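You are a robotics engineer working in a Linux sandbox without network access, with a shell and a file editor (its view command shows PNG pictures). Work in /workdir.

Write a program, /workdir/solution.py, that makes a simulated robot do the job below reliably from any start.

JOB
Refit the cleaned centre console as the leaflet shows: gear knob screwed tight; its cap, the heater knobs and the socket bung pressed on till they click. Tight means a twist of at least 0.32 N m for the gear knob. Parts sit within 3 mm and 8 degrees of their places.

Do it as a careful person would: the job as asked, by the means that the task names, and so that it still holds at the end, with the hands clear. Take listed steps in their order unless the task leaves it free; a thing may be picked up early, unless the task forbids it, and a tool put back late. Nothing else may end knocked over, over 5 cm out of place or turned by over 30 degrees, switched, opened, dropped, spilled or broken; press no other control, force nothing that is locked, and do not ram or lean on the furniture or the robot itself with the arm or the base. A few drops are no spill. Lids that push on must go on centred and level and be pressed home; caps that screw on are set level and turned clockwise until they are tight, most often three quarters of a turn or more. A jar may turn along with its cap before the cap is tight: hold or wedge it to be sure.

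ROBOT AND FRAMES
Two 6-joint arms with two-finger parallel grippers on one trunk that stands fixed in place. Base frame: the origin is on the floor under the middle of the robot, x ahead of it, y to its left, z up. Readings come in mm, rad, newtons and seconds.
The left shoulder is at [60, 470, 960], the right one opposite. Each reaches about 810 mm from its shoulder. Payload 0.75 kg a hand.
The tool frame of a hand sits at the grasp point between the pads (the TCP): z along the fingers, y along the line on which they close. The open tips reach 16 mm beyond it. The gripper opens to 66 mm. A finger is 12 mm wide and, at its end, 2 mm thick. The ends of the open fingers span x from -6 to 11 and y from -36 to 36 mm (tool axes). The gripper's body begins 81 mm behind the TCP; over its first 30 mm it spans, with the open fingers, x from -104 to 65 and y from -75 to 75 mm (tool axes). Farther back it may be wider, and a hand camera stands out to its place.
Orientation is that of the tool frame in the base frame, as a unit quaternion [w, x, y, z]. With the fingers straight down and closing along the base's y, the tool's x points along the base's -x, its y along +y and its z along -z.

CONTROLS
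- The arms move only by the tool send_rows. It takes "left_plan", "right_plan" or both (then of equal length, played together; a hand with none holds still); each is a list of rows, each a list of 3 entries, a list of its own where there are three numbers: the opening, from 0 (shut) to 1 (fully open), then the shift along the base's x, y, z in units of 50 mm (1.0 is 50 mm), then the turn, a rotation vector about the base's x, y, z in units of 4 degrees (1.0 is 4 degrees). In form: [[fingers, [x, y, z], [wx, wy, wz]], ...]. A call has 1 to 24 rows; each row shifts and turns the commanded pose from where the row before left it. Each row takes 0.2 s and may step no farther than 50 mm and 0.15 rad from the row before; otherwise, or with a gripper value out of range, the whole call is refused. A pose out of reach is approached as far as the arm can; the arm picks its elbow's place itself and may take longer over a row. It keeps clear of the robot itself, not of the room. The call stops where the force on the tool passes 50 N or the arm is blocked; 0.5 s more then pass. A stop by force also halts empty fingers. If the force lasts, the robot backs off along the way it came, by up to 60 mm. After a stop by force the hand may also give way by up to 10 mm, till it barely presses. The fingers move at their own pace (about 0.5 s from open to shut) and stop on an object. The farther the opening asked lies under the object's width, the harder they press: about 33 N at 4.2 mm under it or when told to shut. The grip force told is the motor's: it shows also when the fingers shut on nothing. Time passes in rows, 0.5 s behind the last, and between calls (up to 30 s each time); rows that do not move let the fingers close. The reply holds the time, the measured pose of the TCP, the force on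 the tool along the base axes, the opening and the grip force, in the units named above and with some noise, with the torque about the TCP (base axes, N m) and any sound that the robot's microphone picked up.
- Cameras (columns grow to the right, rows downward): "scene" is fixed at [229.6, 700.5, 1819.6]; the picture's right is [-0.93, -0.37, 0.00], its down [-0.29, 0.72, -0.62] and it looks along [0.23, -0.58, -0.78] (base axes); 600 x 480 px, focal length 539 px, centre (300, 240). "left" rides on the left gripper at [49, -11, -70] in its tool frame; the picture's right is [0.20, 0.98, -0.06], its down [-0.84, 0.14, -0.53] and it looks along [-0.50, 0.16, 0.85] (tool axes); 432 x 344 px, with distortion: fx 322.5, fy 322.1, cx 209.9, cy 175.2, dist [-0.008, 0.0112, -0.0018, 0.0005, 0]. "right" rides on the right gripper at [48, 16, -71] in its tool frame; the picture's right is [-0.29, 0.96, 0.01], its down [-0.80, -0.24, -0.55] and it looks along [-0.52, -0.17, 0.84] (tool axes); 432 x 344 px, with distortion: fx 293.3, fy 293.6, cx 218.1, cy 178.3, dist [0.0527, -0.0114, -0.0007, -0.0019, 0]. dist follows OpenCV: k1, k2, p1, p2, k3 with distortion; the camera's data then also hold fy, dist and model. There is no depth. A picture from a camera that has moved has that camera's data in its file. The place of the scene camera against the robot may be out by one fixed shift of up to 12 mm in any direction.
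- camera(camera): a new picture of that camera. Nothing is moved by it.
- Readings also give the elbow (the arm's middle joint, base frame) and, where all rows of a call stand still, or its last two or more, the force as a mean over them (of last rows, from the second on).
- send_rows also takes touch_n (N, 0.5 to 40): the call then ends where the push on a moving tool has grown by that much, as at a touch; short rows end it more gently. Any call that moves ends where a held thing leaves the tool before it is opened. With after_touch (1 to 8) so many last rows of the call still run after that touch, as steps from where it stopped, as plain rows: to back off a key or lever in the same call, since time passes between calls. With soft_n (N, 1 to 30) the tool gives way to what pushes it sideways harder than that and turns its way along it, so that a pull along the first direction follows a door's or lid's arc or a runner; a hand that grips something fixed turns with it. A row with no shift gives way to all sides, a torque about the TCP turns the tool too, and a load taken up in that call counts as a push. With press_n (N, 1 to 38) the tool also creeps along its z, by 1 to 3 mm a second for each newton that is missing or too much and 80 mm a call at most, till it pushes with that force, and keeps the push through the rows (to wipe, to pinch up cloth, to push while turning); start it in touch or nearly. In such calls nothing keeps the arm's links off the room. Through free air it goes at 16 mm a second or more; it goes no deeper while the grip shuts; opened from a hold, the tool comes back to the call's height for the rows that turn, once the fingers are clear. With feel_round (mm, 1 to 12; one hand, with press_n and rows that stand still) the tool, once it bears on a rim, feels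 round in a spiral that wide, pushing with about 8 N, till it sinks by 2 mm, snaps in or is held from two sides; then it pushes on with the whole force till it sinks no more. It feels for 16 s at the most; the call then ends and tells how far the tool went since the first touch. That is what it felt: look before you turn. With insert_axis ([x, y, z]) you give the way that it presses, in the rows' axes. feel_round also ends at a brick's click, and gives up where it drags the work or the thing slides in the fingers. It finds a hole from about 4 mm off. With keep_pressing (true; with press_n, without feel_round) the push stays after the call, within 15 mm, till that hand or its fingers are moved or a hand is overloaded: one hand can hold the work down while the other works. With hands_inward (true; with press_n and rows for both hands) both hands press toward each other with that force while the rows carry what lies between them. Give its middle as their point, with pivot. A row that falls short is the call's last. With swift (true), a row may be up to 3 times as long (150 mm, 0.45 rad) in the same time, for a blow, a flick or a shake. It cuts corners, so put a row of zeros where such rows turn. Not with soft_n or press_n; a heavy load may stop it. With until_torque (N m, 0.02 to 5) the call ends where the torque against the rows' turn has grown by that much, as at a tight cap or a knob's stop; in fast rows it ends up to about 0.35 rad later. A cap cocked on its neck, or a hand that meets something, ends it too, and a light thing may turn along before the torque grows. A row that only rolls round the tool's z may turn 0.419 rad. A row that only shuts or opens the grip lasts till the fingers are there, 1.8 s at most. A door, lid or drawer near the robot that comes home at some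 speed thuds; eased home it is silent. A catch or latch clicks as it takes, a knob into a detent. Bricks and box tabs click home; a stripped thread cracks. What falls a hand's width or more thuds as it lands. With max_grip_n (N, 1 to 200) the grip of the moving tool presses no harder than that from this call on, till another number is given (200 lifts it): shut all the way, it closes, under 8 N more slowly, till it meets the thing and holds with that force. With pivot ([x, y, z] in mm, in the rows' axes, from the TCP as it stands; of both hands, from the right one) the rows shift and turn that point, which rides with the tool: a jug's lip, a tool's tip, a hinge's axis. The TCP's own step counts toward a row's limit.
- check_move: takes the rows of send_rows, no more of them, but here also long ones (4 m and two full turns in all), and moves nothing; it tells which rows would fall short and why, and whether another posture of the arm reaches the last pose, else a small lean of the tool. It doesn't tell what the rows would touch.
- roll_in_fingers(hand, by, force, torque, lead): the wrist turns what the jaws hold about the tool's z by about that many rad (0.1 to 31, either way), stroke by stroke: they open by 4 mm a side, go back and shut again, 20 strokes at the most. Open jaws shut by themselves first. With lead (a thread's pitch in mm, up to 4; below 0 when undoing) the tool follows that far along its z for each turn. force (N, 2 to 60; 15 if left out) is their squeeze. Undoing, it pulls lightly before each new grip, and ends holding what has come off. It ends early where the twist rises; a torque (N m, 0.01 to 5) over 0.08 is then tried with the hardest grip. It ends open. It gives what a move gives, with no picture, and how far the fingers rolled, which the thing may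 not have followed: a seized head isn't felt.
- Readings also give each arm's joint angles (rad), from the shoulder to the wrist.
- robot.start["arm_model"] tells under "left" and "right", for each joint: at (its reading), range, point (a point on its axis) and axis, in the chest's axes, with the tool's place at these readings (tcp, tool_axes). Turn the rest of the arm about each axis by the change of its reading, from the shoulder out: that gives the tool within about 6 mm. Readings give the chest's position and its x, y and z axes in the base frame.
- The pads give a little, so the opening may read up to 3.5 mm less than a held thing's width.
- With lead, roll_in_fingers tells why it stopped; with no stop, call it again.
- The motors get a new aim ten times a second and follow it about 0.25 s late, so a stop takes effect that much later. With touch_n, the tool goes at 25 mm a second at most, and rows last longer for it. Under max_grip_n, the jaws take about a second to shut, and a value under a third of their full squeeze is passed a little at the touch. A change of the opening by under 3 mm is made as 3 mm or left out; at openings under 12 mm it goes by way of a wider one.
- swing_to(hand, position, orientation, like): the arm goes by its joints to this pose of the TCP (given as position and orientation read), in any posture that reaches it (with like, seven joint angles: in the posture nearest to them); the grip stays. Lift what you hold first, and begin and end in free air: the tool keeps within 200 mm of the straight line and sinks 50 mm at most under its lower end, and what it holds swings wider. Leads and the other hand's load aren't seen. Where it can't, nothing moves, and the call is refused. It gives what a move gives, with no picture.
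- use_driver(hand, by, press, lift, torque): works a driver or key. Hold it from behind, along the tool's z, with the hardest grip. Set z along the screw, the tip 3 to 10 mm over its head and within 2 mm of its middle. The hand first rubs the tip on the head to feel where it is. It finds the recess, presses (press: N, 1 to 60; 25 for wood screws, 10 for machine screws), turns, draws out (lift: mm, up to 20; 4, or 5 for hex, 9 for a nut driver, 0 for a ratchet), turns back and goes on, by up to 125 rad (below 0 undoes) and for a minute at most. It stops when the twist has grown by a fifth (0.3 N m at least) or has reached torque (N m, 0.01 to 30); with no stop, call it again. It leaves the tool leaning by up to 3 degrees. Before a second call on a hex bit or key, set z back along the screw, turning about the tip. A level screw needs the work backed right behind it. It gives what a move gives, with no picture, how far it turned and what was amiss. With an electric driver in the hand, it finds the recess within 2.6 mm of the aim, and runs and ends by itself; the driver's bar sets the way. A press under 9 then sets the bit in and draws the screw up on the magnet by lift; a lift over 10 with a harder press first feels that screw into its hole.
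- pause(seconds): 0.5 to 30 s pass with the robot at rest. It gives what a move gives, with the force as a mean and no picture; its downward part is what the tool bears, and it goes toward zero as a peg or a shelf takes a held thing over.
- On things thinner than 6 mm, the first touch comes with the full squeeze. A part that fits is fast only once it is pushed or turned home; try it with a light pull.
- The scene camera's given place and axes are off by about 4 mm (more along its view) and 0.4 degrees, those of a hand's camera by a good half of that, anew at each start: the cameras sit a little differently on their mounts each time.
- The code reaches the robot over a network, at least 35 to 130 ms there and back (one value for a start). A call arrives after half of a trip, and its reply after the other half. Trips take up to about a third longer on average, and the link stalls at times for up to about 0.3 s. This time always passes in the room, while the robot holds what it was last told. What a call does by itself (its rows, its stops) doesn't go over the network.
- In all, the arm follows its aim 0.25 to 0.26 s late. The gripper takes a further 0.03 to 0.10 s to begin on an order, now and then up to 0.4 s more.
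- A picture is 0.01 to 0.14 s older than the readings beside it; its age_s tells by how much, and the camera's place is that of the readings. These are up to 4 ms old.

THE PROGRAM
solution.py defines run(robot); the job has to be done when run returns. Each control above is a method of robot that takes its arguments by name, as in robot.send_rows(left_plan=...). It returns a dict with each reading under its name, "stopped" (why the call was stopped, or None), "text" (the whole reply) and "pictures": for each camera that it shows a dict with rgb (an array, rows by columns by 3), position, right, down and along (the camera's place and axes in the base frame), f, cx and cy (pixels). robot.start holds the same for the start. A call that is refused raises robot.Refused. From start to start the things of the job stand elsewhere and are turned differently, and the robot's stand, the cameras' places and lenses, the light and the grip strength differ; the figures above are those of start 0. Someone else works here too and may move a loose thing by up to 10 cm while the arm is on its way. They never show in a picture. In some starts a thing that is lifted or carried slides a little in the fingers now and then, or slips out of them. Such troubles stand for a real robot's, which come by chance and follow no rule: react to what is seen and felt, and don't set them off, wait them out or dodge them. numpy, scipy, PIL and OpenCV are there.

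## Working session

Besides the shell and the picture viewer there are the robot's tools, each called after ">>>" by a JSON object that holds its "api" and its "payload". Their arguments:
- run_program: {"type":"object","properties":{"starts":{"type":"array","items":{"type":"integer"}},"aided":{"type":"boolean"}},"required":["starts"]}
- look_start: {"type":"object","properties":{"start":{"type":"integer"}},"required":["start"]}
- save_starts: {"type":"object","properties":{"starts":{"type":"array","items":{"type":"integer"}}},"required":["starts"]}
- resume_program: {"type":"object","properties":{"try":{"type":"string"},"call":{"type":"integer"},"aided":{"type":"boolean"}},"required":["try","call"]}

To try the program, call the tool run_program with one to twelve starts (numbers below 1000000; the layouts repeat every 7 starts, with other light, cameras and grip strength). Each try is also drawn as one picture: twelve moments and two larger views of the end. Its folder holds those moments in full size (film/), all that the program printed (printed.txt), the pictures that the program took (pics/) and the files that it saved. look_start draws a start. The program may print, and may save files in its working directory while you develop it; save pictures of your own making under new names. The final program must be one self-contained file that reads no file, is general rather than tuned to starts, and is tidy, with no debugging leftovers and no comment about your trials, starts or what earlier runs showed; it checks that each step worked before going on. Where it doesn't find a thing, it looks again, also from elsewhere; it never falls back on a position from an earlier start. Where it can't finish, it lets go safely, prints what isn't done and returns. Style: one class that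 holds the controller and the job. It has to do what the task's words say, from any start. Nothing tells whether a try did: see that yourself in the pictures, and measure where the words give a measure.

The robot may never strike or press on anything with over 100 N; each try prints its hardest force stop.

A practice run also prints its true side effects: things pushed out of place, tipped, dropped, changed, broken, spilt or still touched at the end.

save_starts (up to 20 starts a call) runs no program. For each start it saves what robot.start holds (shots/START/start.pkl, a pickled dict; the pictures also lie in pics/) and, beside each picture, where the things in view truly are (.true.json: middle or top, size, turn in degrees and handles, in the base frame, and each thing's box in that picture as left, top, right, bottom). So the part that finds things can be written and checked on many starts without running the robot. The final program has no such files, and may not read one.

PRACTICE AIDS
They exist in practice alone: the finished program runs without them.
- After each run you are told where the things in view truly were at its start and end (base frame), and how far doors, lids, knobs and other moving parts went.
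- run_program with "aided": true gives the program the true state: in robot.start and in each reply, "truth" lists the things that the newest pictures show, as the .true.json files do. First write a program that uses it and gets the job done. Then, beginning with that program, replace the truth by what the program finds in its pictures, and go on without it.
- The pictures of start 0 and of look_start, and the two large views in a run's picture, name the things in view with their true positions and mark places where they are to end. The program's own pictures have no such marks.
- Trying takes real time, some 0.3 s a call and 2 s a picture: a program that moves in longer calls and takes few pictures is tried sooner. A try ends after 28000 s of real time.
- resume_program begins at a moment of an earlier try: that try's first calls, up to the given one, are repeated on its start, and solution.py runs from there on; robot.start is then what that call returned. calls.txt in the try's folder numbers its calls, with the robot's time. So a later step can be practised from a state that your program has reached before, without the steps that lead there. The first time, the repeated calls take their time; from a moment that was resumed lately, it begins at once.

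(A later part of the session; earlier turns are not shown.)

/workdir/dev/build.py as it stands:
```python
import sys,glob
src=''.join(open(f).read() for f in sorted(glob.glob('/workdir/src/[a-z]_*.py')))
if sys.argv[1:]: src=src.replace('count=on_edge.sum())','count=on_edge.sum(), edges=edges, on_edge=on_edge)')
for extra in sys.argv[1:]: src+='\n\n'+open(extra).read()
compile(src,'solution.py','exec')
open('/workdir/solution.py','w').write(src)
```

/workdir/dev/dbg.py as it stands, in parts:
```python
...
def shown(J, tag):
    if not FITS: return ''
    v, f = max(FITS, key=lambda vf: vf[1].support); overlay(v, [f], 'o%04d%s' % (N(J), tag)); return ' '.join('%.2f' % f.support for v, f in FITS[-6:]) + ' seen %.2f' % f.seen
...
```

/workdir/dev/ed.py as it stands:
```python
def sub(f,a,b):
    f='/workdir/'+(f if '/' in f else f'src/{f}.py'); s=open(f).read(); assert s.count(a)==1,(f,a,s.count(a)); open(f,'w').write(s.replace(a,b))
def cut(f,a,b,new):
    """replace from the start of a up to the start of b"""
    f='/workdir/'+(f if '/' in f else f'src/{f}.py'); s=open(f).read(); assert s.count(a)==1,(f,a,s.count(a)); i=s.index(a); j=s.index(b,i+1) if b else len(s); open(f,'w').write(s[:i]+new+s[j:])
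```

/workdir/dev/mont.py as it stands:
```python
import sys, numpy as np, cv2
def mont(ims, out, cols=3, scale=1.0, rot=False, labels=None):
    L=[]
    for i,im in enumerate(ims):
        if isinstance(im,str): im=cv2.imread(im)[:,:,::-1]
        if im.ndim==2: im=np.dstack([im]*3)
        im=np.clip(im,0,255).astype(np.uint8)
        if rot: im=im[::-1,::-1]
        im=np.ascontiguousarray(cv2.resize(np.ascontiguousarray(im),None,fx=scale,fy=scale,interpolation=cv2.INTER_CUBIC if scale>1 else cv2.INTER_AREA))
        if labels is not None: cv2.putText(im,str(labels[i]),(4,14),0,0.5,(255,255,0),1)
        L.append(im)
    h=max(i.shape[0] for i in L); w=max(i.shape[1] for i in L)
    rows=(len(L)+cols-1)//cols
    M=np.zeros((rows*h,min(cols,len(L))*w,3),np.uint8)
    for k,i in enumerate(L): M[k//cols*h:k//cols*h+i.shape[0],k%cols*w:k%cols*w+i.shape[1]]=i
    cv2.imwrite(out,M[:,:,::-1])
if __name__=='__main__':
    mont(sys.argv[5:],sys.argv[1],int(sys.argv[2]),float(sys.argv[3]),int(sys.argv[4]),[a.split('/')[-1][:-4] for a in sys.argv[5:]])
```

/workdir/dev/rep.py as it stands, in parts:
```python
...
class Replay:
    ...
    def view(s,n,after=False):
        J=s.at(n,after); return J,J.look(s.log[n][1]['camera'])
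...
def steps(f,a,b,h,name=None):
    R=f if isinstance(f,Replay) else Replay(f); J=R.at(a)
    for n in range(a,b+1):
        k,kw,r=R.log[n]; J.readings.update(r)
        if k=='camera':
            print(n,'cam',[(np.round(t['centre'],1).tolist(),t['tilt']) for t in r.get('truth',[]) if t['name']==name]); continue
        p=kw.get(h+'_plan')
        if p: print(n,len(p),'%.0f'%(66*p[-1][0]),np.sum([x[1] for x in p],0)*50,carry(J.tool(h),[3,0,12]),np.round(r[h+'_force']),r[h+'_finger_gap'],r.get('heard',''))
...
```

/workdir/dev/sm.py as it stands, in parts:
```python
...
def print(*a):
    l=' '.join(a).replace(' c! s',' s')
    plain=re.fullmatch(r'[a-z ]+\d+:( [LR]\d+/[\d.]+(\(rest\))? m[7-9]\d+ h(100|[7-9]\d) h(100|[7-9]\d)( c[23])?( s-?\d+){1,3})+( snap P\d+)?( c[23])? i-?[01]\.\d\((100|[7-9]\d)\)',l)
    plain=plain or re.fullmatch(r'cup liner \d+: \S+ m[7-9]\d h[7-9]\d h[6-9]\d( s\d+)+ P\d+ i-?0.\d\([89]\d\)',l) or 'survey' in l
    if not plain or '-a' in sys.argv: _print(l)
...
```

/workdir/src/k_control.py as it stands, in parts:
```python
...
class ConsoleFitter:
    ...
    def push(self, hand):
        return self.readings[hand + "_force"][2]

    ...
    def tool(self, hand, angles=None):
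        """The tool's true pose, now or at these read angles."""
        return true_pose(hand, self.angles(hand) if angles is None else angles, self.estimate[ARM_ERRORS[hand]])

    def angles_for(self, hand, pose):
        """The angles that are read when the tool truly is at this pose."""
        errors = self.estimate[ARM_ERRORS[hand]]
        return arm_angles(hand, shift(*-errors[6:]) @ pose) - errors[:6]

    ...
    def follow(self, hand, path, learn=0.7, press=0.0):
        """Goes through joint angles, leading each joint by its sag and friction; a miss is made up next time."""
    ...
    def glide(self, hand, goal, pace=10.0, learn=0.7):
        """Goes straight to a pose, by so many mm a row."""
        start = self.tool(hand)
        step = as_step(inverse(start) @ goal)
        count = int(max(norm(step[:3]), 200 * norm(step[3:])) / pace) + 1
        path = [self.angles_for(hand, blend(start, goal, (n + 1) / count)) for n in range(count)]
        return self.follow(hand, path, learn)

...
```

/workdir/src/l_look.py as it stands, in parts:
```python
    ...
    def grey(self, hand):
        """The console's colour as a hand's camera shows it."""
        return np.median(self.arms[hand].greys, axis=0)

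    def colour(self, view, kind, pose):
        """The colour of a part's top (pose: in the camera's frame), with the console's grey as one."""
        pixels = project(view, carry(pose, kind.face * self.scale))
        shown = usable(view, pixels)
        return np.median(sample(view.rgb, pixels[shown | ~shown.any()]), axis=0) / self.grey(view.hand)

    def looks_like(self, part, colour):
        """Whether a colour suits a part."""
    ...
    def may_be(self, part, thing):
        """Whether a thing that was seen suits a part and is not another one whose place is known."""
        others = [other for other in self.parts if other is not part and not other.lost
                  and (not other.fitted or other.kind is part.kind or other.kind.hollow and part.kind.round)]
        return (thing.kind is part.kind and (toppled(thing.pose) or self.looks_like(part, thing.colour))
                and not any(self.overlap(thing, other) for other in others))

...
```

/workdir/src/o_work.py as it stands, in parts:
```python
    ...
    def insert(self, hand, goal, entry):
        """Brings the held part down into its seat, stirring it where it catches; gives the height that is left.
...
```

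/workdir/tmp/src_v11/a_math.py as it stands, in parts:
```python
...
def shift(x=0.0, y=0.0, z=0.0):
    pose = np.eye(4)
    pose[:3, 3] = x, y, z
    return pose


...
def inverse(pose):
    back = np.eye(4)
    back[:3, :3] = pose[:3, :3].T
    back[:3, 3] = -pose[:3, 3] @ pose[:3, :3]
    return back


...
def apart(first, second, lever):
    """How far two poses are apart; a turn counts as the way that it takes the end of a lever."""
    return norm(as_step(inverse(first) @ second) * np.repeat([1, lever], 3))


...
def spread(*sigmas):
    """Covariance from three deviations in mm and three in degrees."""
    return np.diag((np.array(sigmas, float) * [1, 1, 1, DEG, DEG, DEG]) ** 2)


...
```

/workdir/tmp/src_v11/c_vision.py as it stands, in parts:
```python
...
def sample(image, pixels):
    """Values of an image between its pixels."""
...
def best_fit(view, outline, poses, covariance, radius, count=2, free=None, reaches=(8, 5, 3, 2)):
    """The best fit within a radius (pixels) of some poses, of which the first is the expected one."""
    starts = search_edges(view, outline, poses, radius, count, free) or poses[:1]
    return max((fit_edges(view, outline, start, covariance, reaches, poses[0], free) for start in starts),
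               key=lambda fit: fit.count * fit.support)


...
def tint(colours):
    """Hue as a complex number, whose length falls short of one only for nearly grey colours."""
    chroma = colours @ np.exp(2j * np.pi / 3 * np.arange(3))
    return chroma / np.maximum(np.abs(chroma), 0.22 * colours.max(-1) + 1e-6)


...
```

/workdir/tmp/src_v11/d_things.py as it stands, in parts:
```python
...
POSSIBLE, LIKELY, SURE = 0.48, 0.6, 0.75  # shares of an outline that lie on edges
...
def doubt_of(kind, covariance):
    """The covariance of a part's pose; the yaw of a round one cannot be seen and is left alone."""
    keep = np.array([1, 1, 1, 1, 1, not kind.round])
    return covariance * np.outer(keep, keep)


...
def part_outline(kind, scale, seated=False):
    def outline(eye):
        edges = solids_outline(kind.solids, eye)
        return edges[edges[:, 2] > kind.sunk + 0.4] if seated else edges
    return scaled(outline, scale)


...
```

```bash
cd /workdir && grep -n "def tint" -A22 src/*.py; python - <<'E'
import sys,re; sys.path.insert(0,'/workdir/dev')
from rep import *
np.set_printoptions(precision=2)
ims=[]
for s,ns in ((164,(131,143)),(162,(226,236)),(171,(123,133))):
  R=Replay('051_start%d'%s)
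  for n in ns:
    J,v=R.view(n); p=next(p for p in J.parts if not p.fitted)
    fit = best_fit(v, part_outline(p.kind, J.scale), [inverse(v.pose)@p.pose], doubt_of(p.kind, spread(8, 8, 3, 0.5, 0.5, 6)), 40, 3)
    c=J.colour(v,p.kind,fit.pose); print(s,n,p.name,'%.2f'%fit.support,'seen %.2f'%fit.seen,c,np.round(tint(c),2),J.looks_like(p,c),J.grey('right'),J.grey('left'))
  print([(q.name[:3],q.colour,np.round(tint(q.colour),2)) for q in J.parts[:6]])
  ims.append(v.rgb[::-1,::-1].astype('u1'))
cv2.imwrite('tmp/v.png',np.hstack(ims)[:,:,::-1])
E
```

```text
src/c_vision.py:254:def tint(colours):
src/c_vision.py-255-    """Hue as a complex number, whose length falls short of one only for nearly grey colours."""
src/c_vision.py-256-    chroma = colours @ np.exp(2j * np.pi / 3 * np.arange(3))
src/c_vision.py-257-    return chroma / np.maximum(np.abs(chroma), 0.22 * colours.max(-1) + 1e-6)
src/c_vision.py-258-
src/c_vision.py-259-
src/c_vision.py-260-def colour_order(colours):
src/c_vision.py-261-    """The indices of six colours in the order white, red, orange, yellow, green, blue."""
src/c_vision.py-262-    colours = np.array(colours, float)
src/c_vision.py-263-    white = (colours.min(1) ** 2 / colours.max(1)).argmax()
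src/c_vision.py-264-    hue = (np.angle(tint(colours / colours[white])) + 60 * DEG) % (2 * np.pi)
src/c_vision.py-265-    hue[white] = -1
src/c_vision.py-266-    return np.argsort(hue)
src/c_vision.py-267-
src/c_vision.py-268-
164 131 green switch 0.81 seen 1.00 [0.35 0.65 0.35] (-0.5+0.87j) False [186.92 192.98 168.17] [183.43 177.53 169.72]
164 143 green switch 0.78 seen 1.00 [0.35 0.65 0.35] (-0.5+0.87j) False [186.92 192.98 168.17] [183.43 177.53 169.72]
[('gre', array([0.56, 0.91, 0.56]), np.complex128(-0.5+0.87j)), ('blu', array([0.39, 0.71, 1.02]), np.complex128(-0.87-0.5j)), ('red', array([1.1 , 0.38, 0.52]), np.complex128(0.98-0.18j)), ('whi', array([1.33, 1.33, 1.41]), np.complex128(-0.13-0.21j)), ('yel', array([1.34, 1.18, 0.66]), np.complex128(0.68+0.74j)), ('ora', array([1.3 , 0.82, 0.61]), np.complex128(0.96+0.29j))]
162 226 white switch 0.88 seen 1.00 [1.18 1.04 1.04] (0.53-0j) False [215.42 243.75 243.54] [192.99 195.76 176.61]
162 236 white switch 0.88 seen 1.00 [1.18 1.04 1.04] (0.53-0j) False [215.42 243.75 243.54] [192.99 195.76 176.61]
[('yel', array([1.14, 1.14, 0.78]), np.complex128(0.49+0.87j)), ('blu', array([0.54, 0.85, 1.12]), np.complex128(-0.88-0.47j)), ('red', array([1.16, 0.69, 0.66]), np.complex128(1+0.05j)), ('whi', array([1.12, 1.13, 1.26]), np.complex128(-0.26-0.4j)), ('gre', array([0.75, 1.09, 0.84]), np.complex128(-0.72+0.7j)), ('ora', array([1.11, 0.97, 0.59]), np.complex128(0.71+0.7j))]
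171 123 green switch 0.90 seen 1.00 [0.38 0.69 0.48] (-0.75+0.66j) False [160.86 160.45 147.75] [159.74 155.13 151.25]
171 133 green switch 0.92 seen 1.00 [0.35 0.64 0.44] (-0.75+0.66j) False [160.86 160.45 147.75] [159.74 155.13 151.25]
[('gre', array([0.55, 0.96, 0.68]), np.complex128(-0.74+0.67j)), ('blu', array([0.42, 0.67, 1.22]), np.complex128(-0.74-0.67j)), ('red', array([1.12, 0.45, 0.34]), np.complex128(0.99+0.12j)), ('whi', array([1.41, 1.48, 1.62]), np.complex128(-0.41-0.33j)), ('yel', array([1.33, 1.33, 0.65]), np.complex128(0.5+0.86j)), ('ora', array([1.28, 0.88, 0.43]), np.complex128(0.84+0.54j))]
```

View /workdir/tmp/v.png

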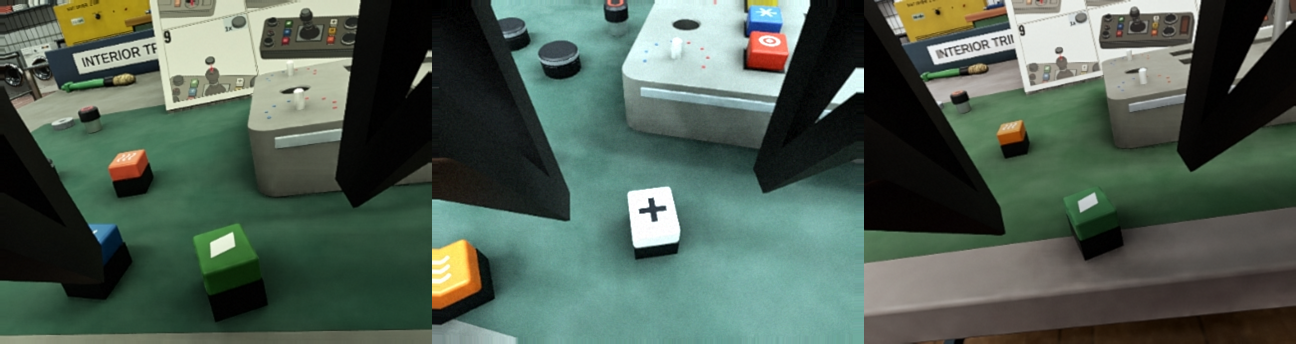

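```bash
cd /workdir && grep -n "def apart" -A4 src/*.py; python - <<'E'
import sys; sys.path.insert(0,'dev')
from ed import sub
sub('o_work','''        for height in range(8, 25, 4):
            self.glide(hand, shift(z=height) @ start, pace=30, learn=0)
            if self.tool(hand)[2, 3] > start[2, 3] + 3:
                return False
            if self.push(hand) < -10:
                break
''','''        for pull in range(-2, 11, 2):
            self.follow(hand, [self.angles_for(hand, shift(z=1) @ start)], learn=0, press=-pull)
            if self.push(hand) < -9:
                break
            if self.tool(hand)[2, 3] > start[2, 3] + 3:
                return False
''')
sub('l_look','''        return np.median(sample(view.rgb, pixels[shown | ~shown.any()]), axis=0) / self.grey(view.hand)
''','''        rgb = np.median(sample(view.rgb, pixels[shown | ~shown.any()]), axis=0)
        colour, overexposed = rgb / self.grey(view.hand), rgb > 248
        return np.where(overexposed, colour.max(), colour)
''')
sub('l_look','''        return colour.max() > 0.7 and abs(tint''','''        return colour.max() > 0.55 * part.colour.max() and abs(tint''')
sub('l_look','''            if fit.support > 0.5 and fit.seen > 0.35 and self.may_be(part, thing):
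''','''            unmoved = fit.support > SURE and apart(pose, part.pose, 20) < 8
            if fit.support > 0.5 and fit.seen > 0.35 and (unmoved or self.may_be(part, thing)):
''')
E
grep -E ' turn |screw' runs/051_start150/trace.txt | cut -c1-120; python - <<'E'
import sys,re; sys.path.insert(0,'/workdir/dev')
from rep import *
R=Replay('051_start150')
print([(n,[t['centre'][:2]+[t['yaw']] for t in r.get('truth',[]) if t['name']=='centre console']) for n,(k,kw,r) in enumerate(R.log) if k=='camera' and n>975])
steps(R,1100,1128,'right','centre console')
E
sed -n '/PART gear knob/,/screw/p' runs/051_start170/trace.txt | grep -vE 'creep|sink|BIAS' | cut -c1-190
```

```text
src/a_math.py:82:def apart(first, second, lever):
src/a_math.py-83-    """How far two poses are apart; a turn counts as the way that it takes the end of a lever."""
src/a_math.py-84-    return norm(as_step(inverse(first) @ second) * np.repeat([1, lever], 3))
src/a_math.py-85-
src/a_math.py-86-
    turn 997 -75 [ 0.5  0.4 66.9] [-12. -11.   5.] [9, 13, 12, 16, 13] 40.3
  screw 998
    turn 999 -15 [ 1.1 -1.9 66.8] [-4. -2.  9.] [14] 40.3
    turn 1013 -120 [ 1.1 -2.6 66.3] [4. 3. 0.] [9, 14, 10, 9, 14, 11, 13, 13] 40.3
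    turn 1027 -120 [ 1.4 -3.3 65.5] [17. 12.  3.] [13, 12, 13, 12, 11, 12, 10, 14] 39.7
    turn 1041 -120 [ 1.3 -3.5 65.1] [5. 0. 2.] [11, 10, 11, 13, 17, 10, 18, 14] 40.0
    turn 1054 -120 [ 1.5 -3.2 64.9] [ 2. -0. -0.] [11, 15, 13, 10, 16, 10, 13, 15] 39.7
    turn 1067 -120 [ 1.5 -3.8 64.5] [13. 10.  2.] [13, 11, 16, 12, 14, 13, 15, 11] 40.0
    turn 1081 -119 [ 1.3 -3.3 64. ] [7. 3. 1.] [13, 13, 14, 13, 13, 14, 12, 11] 40.0
    turn 1095 -120 [ 0.9 -3.4 63.3] [-11.  -9.   0.] [15, 11, 10, 8, 10, 12, 10, 17] 40.3
    turn 1110 -120 [ 0.5 -7.5 63. ] [-16. -12.   1.] [10, 12, 10, 9, 7, 15, 11, 13] 39.7
    turn 1125 -120 [ 0.8 -8.  61.9] [-6. -5.  0.] [13, 12, 12, 14, 8, 9, 10, 16] 40.0
    turn 1138 -120 [ 1.3 -8.5 61.6] [ 2.  1. -1.] [14, 10, 10, 14, 14, 13, 13, 12] 39.4
    turn 1153 -120 [  0.5 -11.7  61.5] [ 0. -0.  0.] [11, 13, 11, 12, 11, 12, 8, 10] 40.0
    turn 1166 -120 [  0.3 -13.1  61.1] [15. 11.  4.] [12, 15, 14, 12, 12, 14, 14, 10] 40.0
    turn 1183 -120 [  0.3 -13.6  60.1] [-2. -3.  1.] [11, 16, 16, 11, 14, 14, 9, 10] 38.8
    turn 1196 -120 [  0.4 -13.2  59.9] [13.  8.  4.] [10, 12, 15, 12, 10, 12, 14, 11] 39.7
    turn 1210 -120 [  0.5 -15.5  58.9] [16. 10.  3.] [12, 15, 14, 15, 8, 11, 10, 14] 39.4
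    turn 1223 -120 [  0.6 -16.4  58.8] [2. 1. 0.] [15, 14, 11, 15, 11, 11, 12, 9] 39.7
    turn 1237 -120 [  0.5 -16.6  58.1] [-1. -2. -0.] [11, 17, 14, 12, 11, 11, 13, 15] 40.0
    turn 1250 -120 [  1.1 -17.1  57.7] [18. 11.  3.] [16, 16, 15, 11, 14, 12, 12, 11] 40.0
    turn 1259 -33 [  0.4 -17.4  57.5] [ 0. -2. 17.] [17, 54, 77] 39.7
[(981, [[525.0, -179.0, -97.0]]), (984, [[525.0, -179.0, -97.0]]), (1004, [[522.0, -179.0, -97.0]]), (1017, [[521.0, -179.0, -98.0]]), (1031, [[520.0, -179.0, -98.0]]), (1045, [[520.0, -179.0, -98.0]]), (1058, [[520.0, -179.0, -98.0]]), (1071, [[520.0, -179.0, -98.0]]), (1085, [[521.0, -179.0, -98.0]]), (1099, [[516.0, -178.0, -99.0]]), (1114, [[515.0, -178.0, -99.0]]), (1129, [[515.0, -178.0, -99.0]]), (1142, [[513.0, -178.0, -100.0]]), (1157, [[510.0, -176.0, -101.0]]), (1170, [[510.0, -176.0, -100.0]]), (1187, [[510.0, -177.0, -100.0]]), (1200, [[508.0, -176.0, -101.0]]), (1214, [[506.0, -176.0, -101.0]]), (1227, [[506.0, -176.0, -101.0]]), (1241, [[506.0, -176.0, -101.0]]), (1254, [[505.0, -176.0, -101.0]]), (1265, [[505.0, -176.0, -101.0]]), (1267, [[505.0, -176.0, -101.0]]), (1276, [[505.0, -176.0, -101.0]]), (1279, [[505.0, -176.0, -101.0]]), (1298, [[506.0, -176.0, -101.0]])]
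1100 1 66 [-2.56  0.88 -0.04] [ 524.96 -145.26  857.01] [18. 13. -1.] 66.0 
1101 1 66 [-1.54  0.49 -0.01] [ 523.49 -144.43  857.2 ] [11.  7. -2.] 66.0 
1102 3 0 [0. 0. 0.] [ 522.39 -143.57  856.8 ] [19. 14. -1.] 40.0 
1103 3 0 [ -0.03   0.21 -20.64] [ 522.86 -143.57  856.95] [-14. -11.   5.] 40.0 
1104 3 0 [ 0.95 -0.29  0.01] [ 523.4  -143.69  856.85] [-16. -12.   6.] 40.0 
1105 3 0 [ 3.78 -4.74  0.01] [ 523.63 -143.52  856.78] [-13. -10.   6.] 40.0 
1106 3 0 [-2.96 -3.26 -4.4 ] [ 523.83 -144.2   856.87] [-10.  -8.   6.] 40.0 
1107 3 0 [ 2.34  0.44 15.32] [ 523.88 -144.34  856.76] [-10.  -8.   0.] 40.0 
1108 3 0 [-2.7   3.23 -0.  ] [ 523.63 -144.93  856.35] [15.  8.  3.] 40.0 
1109 3 0 [-0.05 -1.   -0.01] [ 523.56 -145.53  856.41] [ 2.  1. -0.] 39.7 
1110 3 0 [ 3.4  -4.59 -0.01] [ 523.38 -145.74  856.28] [-16. -12.   1.] 39.7 
1111 1 0 [1.98 0.56 9.1 ] [ 523.25 -145.96  856.57] [-1. -1. -1.] 39.7 
1112 3 66 [0. 0. 0.] [ 523.53 -147.84  856.63] [-3. -3. -5.] 65.7 
1113 24 66 [-7.3   9.7   0.25] [ 523.04 -143.19  856.25] [12.  9. -2.] 65.7 
1114 cam [([515.0, -178.0, 791.0], 0)]
1115 1 66 [-0.57 -1.08 -0.01] [ 520.26 -145.05  856.82] [-2. -2. -3.] 65.7 
1116 1 66 [ 1.08 -0.03  0.02] [ 521.22 -144.75  857.34] [ 5.  3. -2.] 65.7 
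1117 3 0 [0. 0. 0.] [ 521.32 -144.75  857.64] [-5. -4.  0.] 40.0 
1118 3 0 [  0.06  -4.65 -19.26] [ 522.19 -144.77  857.42] [-14. -11.   4.] 40.0 
1119 3 0 [ 0.84 -0.27  0.02] [ 521.99 -144.87  857.34] [-9. -6.  4.] 40.0 
1120 3 0 [ 1.38 -1.39  0.02] [ 522.16 -144.83  857.41] [-14. -10.   4.] 40.0 
1121 3 0 [ 2.54  2.07 15.36] [ 522.21 -145.17  857.44] [-15. -11.   0.] 40.0 
1122 3 0 [-1.67 -3.58 -4.49] [ 522.19 -145.59  857.24] [16. 12.  4.] 40.0 
1123 3 0 [ 0.17 -0.87 -0.02] [ 522.24 -145.42  857.25] [10.  7.  1.] 40.0 
1124 3 0 [-0.07 -0.89 -0.03] [ 522.25 -145.74  856.75] [16. 11.  5.] 40.0 
1125 3 0 [-0.3  -0.85 -0.04] [ 522.4  -145.71  856.95] [-6. -5.  0.] 40.0 
1126 1 0 [2.72 0.91 8.87] [ 522.36 -145.69  856.85] [-1.  1. -0.] 40.0 
1127 3 66 [0. 0. 0.] [ 522.37 -147.27  857.02] [ 1.  2. -3.] 66.0 
1128 24 66 [-6.16  8.64 -1.38] [ 522.59 -144.64  854.36] [18. 13. -1.] 66.0 
PART gear knob 747 clock 913.0
  route 747 right lean 40 cost 3.0 entry 4.4 [581.2 -26.6 861.7] 0.1s
    measure 751 True [-2.  -1.4  0.4 -0.1  0.1  0. ] 0.68 0.67 0.67 seen 1.00 TRUE-est [-3.8 -1.3  0.3] tilt 0
    hold 762 True [ 0.  -0.2  0.5 -0.1  0.3  0. ] 0.02 0.12 0.25 0.20 0.30 0.17 seen 0.80 gap 44.4/45.6 TRUE-est [-4.  -1.1  0.6] tilt 1
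      ! 763  5 (right hand): the held thing left the tool; the commanded None
  SEARCH 766 [ 742.4 -301.5  877.1]
    cand 1 gear knob 2692 0.76@[ 659 -318  789]/180 0.50@[ 646 -295  752]/90 0.40@[ 652 -318  741]/0
  found 768 [ 659.2 -318.9  789.4] tilt 180 TRUE-est [-3.3  0.7  0.5] tilt 180
  route 768 right lean 144 cost 23.0 entry 0.0 [ 418.7 -228.3  764.6] 1.3s
    measure 771 True [-0.2  0.9  0.1 -0.8 -0.8  0. ] 0.95 0.95 0.95 0.31 0.27 0.31 seen 1.00 TRUE-est [-2.   0.2  0.6] tilt 180
    hold 784 True [ 0.6 -0.3 -0.4 -0.2  0.  -0. ] 0.20 0.20 0.42 0.13 0.29 0.18 seen 0.77 gap 45.1/45.6 TRUE-est [-3.3  1.1  0.8] tilt 180
    hold 788 True [ 0.  -0.1 -0.3  0.   0.2 -0. ] 0.72 0.73 0.73 seen 0.77 gap 45.1/45.6 TRUE-est [-2.8  2.1 -0.8] tilt 91
    insert 794 left 0.3
  route 803 right lean 60 cost 6.1 entry 0.0 [ 420.  -300.   741.5] 1.6s
    measure 806 True [  3.2   7.5 -10.6   7.3 -11.7  -0. ] 0.62 0.60 0.44 0.44 0.38 0.39 seen 1.00 TRUE-est [-2.2  3.3 -2.8] tilt 69
  route 806 right lean 90 cost 18.9 entry 0.0 [ 440.5 -264.3  764.6] 1.5s
    measure 808 True [  6.9   0.4  -0.3  -0.9 -10.6  -0. ] 0.52 0.57 0.31 0.40 0.32 0.34 seen 1.00 TRUE-est [-2.3  2.8 -5.3] tilt 69
  route 808 right lean 96 cost 19.0 entry 0.0 [ 418.7 -228.3  764.6] 1.7s
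    measure 810 True [ 2.2  0.4  0.4  0.6 -4.5  0. ] 0.62 0.42 0.62 0.42 0.30 0.27 seen 1.00 TRUE-est [-2.7  3.  -5.5] tilt 69
    hold 823 True [  0.8  -0.3   0.7   0.1 -36.7  -0. ] 0.22 0.22 0.39 0.34 0.18 0.16 seen 0.76 gap 44.5/45.6 TRUE-est [-2.4  2.4 -0.6] tilt 70
    hold 826 True [-0.3 -0.  -0.4  1.  -9.3  0. ] 0.36 0.78 0.78 seen 0.76 gap 44.5/45.6 TRUE-est [-2.3  2.4 -0.1] tilt 81
NOTE putback826
    insert 836 left -2.3
  route 842 right lean -42 cost 1.3 entry 0.0 [ 420.  -300.   741.5] 1.5s
    measure 845 True [  5.1   3.   61.8 173.7   0.   -9.3] 0.74 0.74 0.35 0.75 0.75 0.41 seen 1.00 TRUE-est [-13.3  10.3  -6.2] tilt 69
  route 845 right lean 78 cost 18.9 entry 0.0 [ 440.5 -264.3  764.8] 1.6s
    measure 847 True [   3.    -0.9   64.2   -0.  -174.6   -6. ] 0.50 0.52 0.53 0.82 0.82 0.82 seen 1.00 TRUE-est [-3.   1.   1.1] tilt 69
  route 847 right lean -42 cost 1.3 entry 0.0 [ 420.  -300.   741.5] 1.3s
    measure 849 True [-0.4 -1.6 -0.5 -0.5  1.3  0. ] 0.74 0.71 0.74 0.70 0.74 0.29 seen 1.00 TRUE-est [-1.7  1.6  0.8] tilt 69
    hold 861 True [ 0.2 -0.3  0.5  0.1  0.1  0. ] 0.12 0.14 0.49 0.49 0.43 0.44 seen 0.76 gap 44.0/45.6 TRUE-est [-2.   2.3  0.3] tilt 70
    hold 865 True [ 0.1 -0.   0.5 -0.  -0.2  0. ] 0.80 0.81 0.81 seen 0.75 gap 44.0/45.6 TRUE-est [-2.   2.3  0.7] tilt 1
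    insert 872 left -0.3
  route 882 right lean 36 cost 2.7 entry 4.4 [581.2 -26.6 861.7] 0.2s
    measure 885 True [-1.8  1.1 -0.7 -0.  -0.2 -0. ] 0.87 0.87 0.87 0.46 0.36 0.36 seen 1.00 TRUE-est [-3.7  3.7  0.3] tilt 0
    hold 897 True [-0.1 -0.3  0.8 -0.1  0.2  0. ] 0.79 0.79 0.79 seen 0.80 gap 44.9/45.6 TRUE-est [-3.2  2.9 -0.5] tilt 0
    hold 901 True [-0.1  0.   0.1 -0.   0.  -0. ] 0.78 0.77 0.62 seen 0.80 gap 44.9/45.6 TRUE-est [-1.3  1.  -1.2] tilt 0
    console 901 True [-0.1 -0.2  0. ] sup 0.77 n 327 
    insert 916 left -0.7
    turn 918 -20 [ 0.6  1.2 67.9] [-11. -12.   3.] [15, 16] 44.9
  screw 919
```

```bash
cd /workdir && python dev/build.py && python dev/sig.py && awk 'length>120' solution.py; python dev/build.py dev/dbg.py; cp -r src tmp/src_v12
```

```text
873 calls checked
['Refused', 'as_matrix', 'as_rotvec', 'cache', 'default_rng', 'equations', 'from_matrix', 'from_quat', 'multivariate_normal', 'product', 'send_rows']
```

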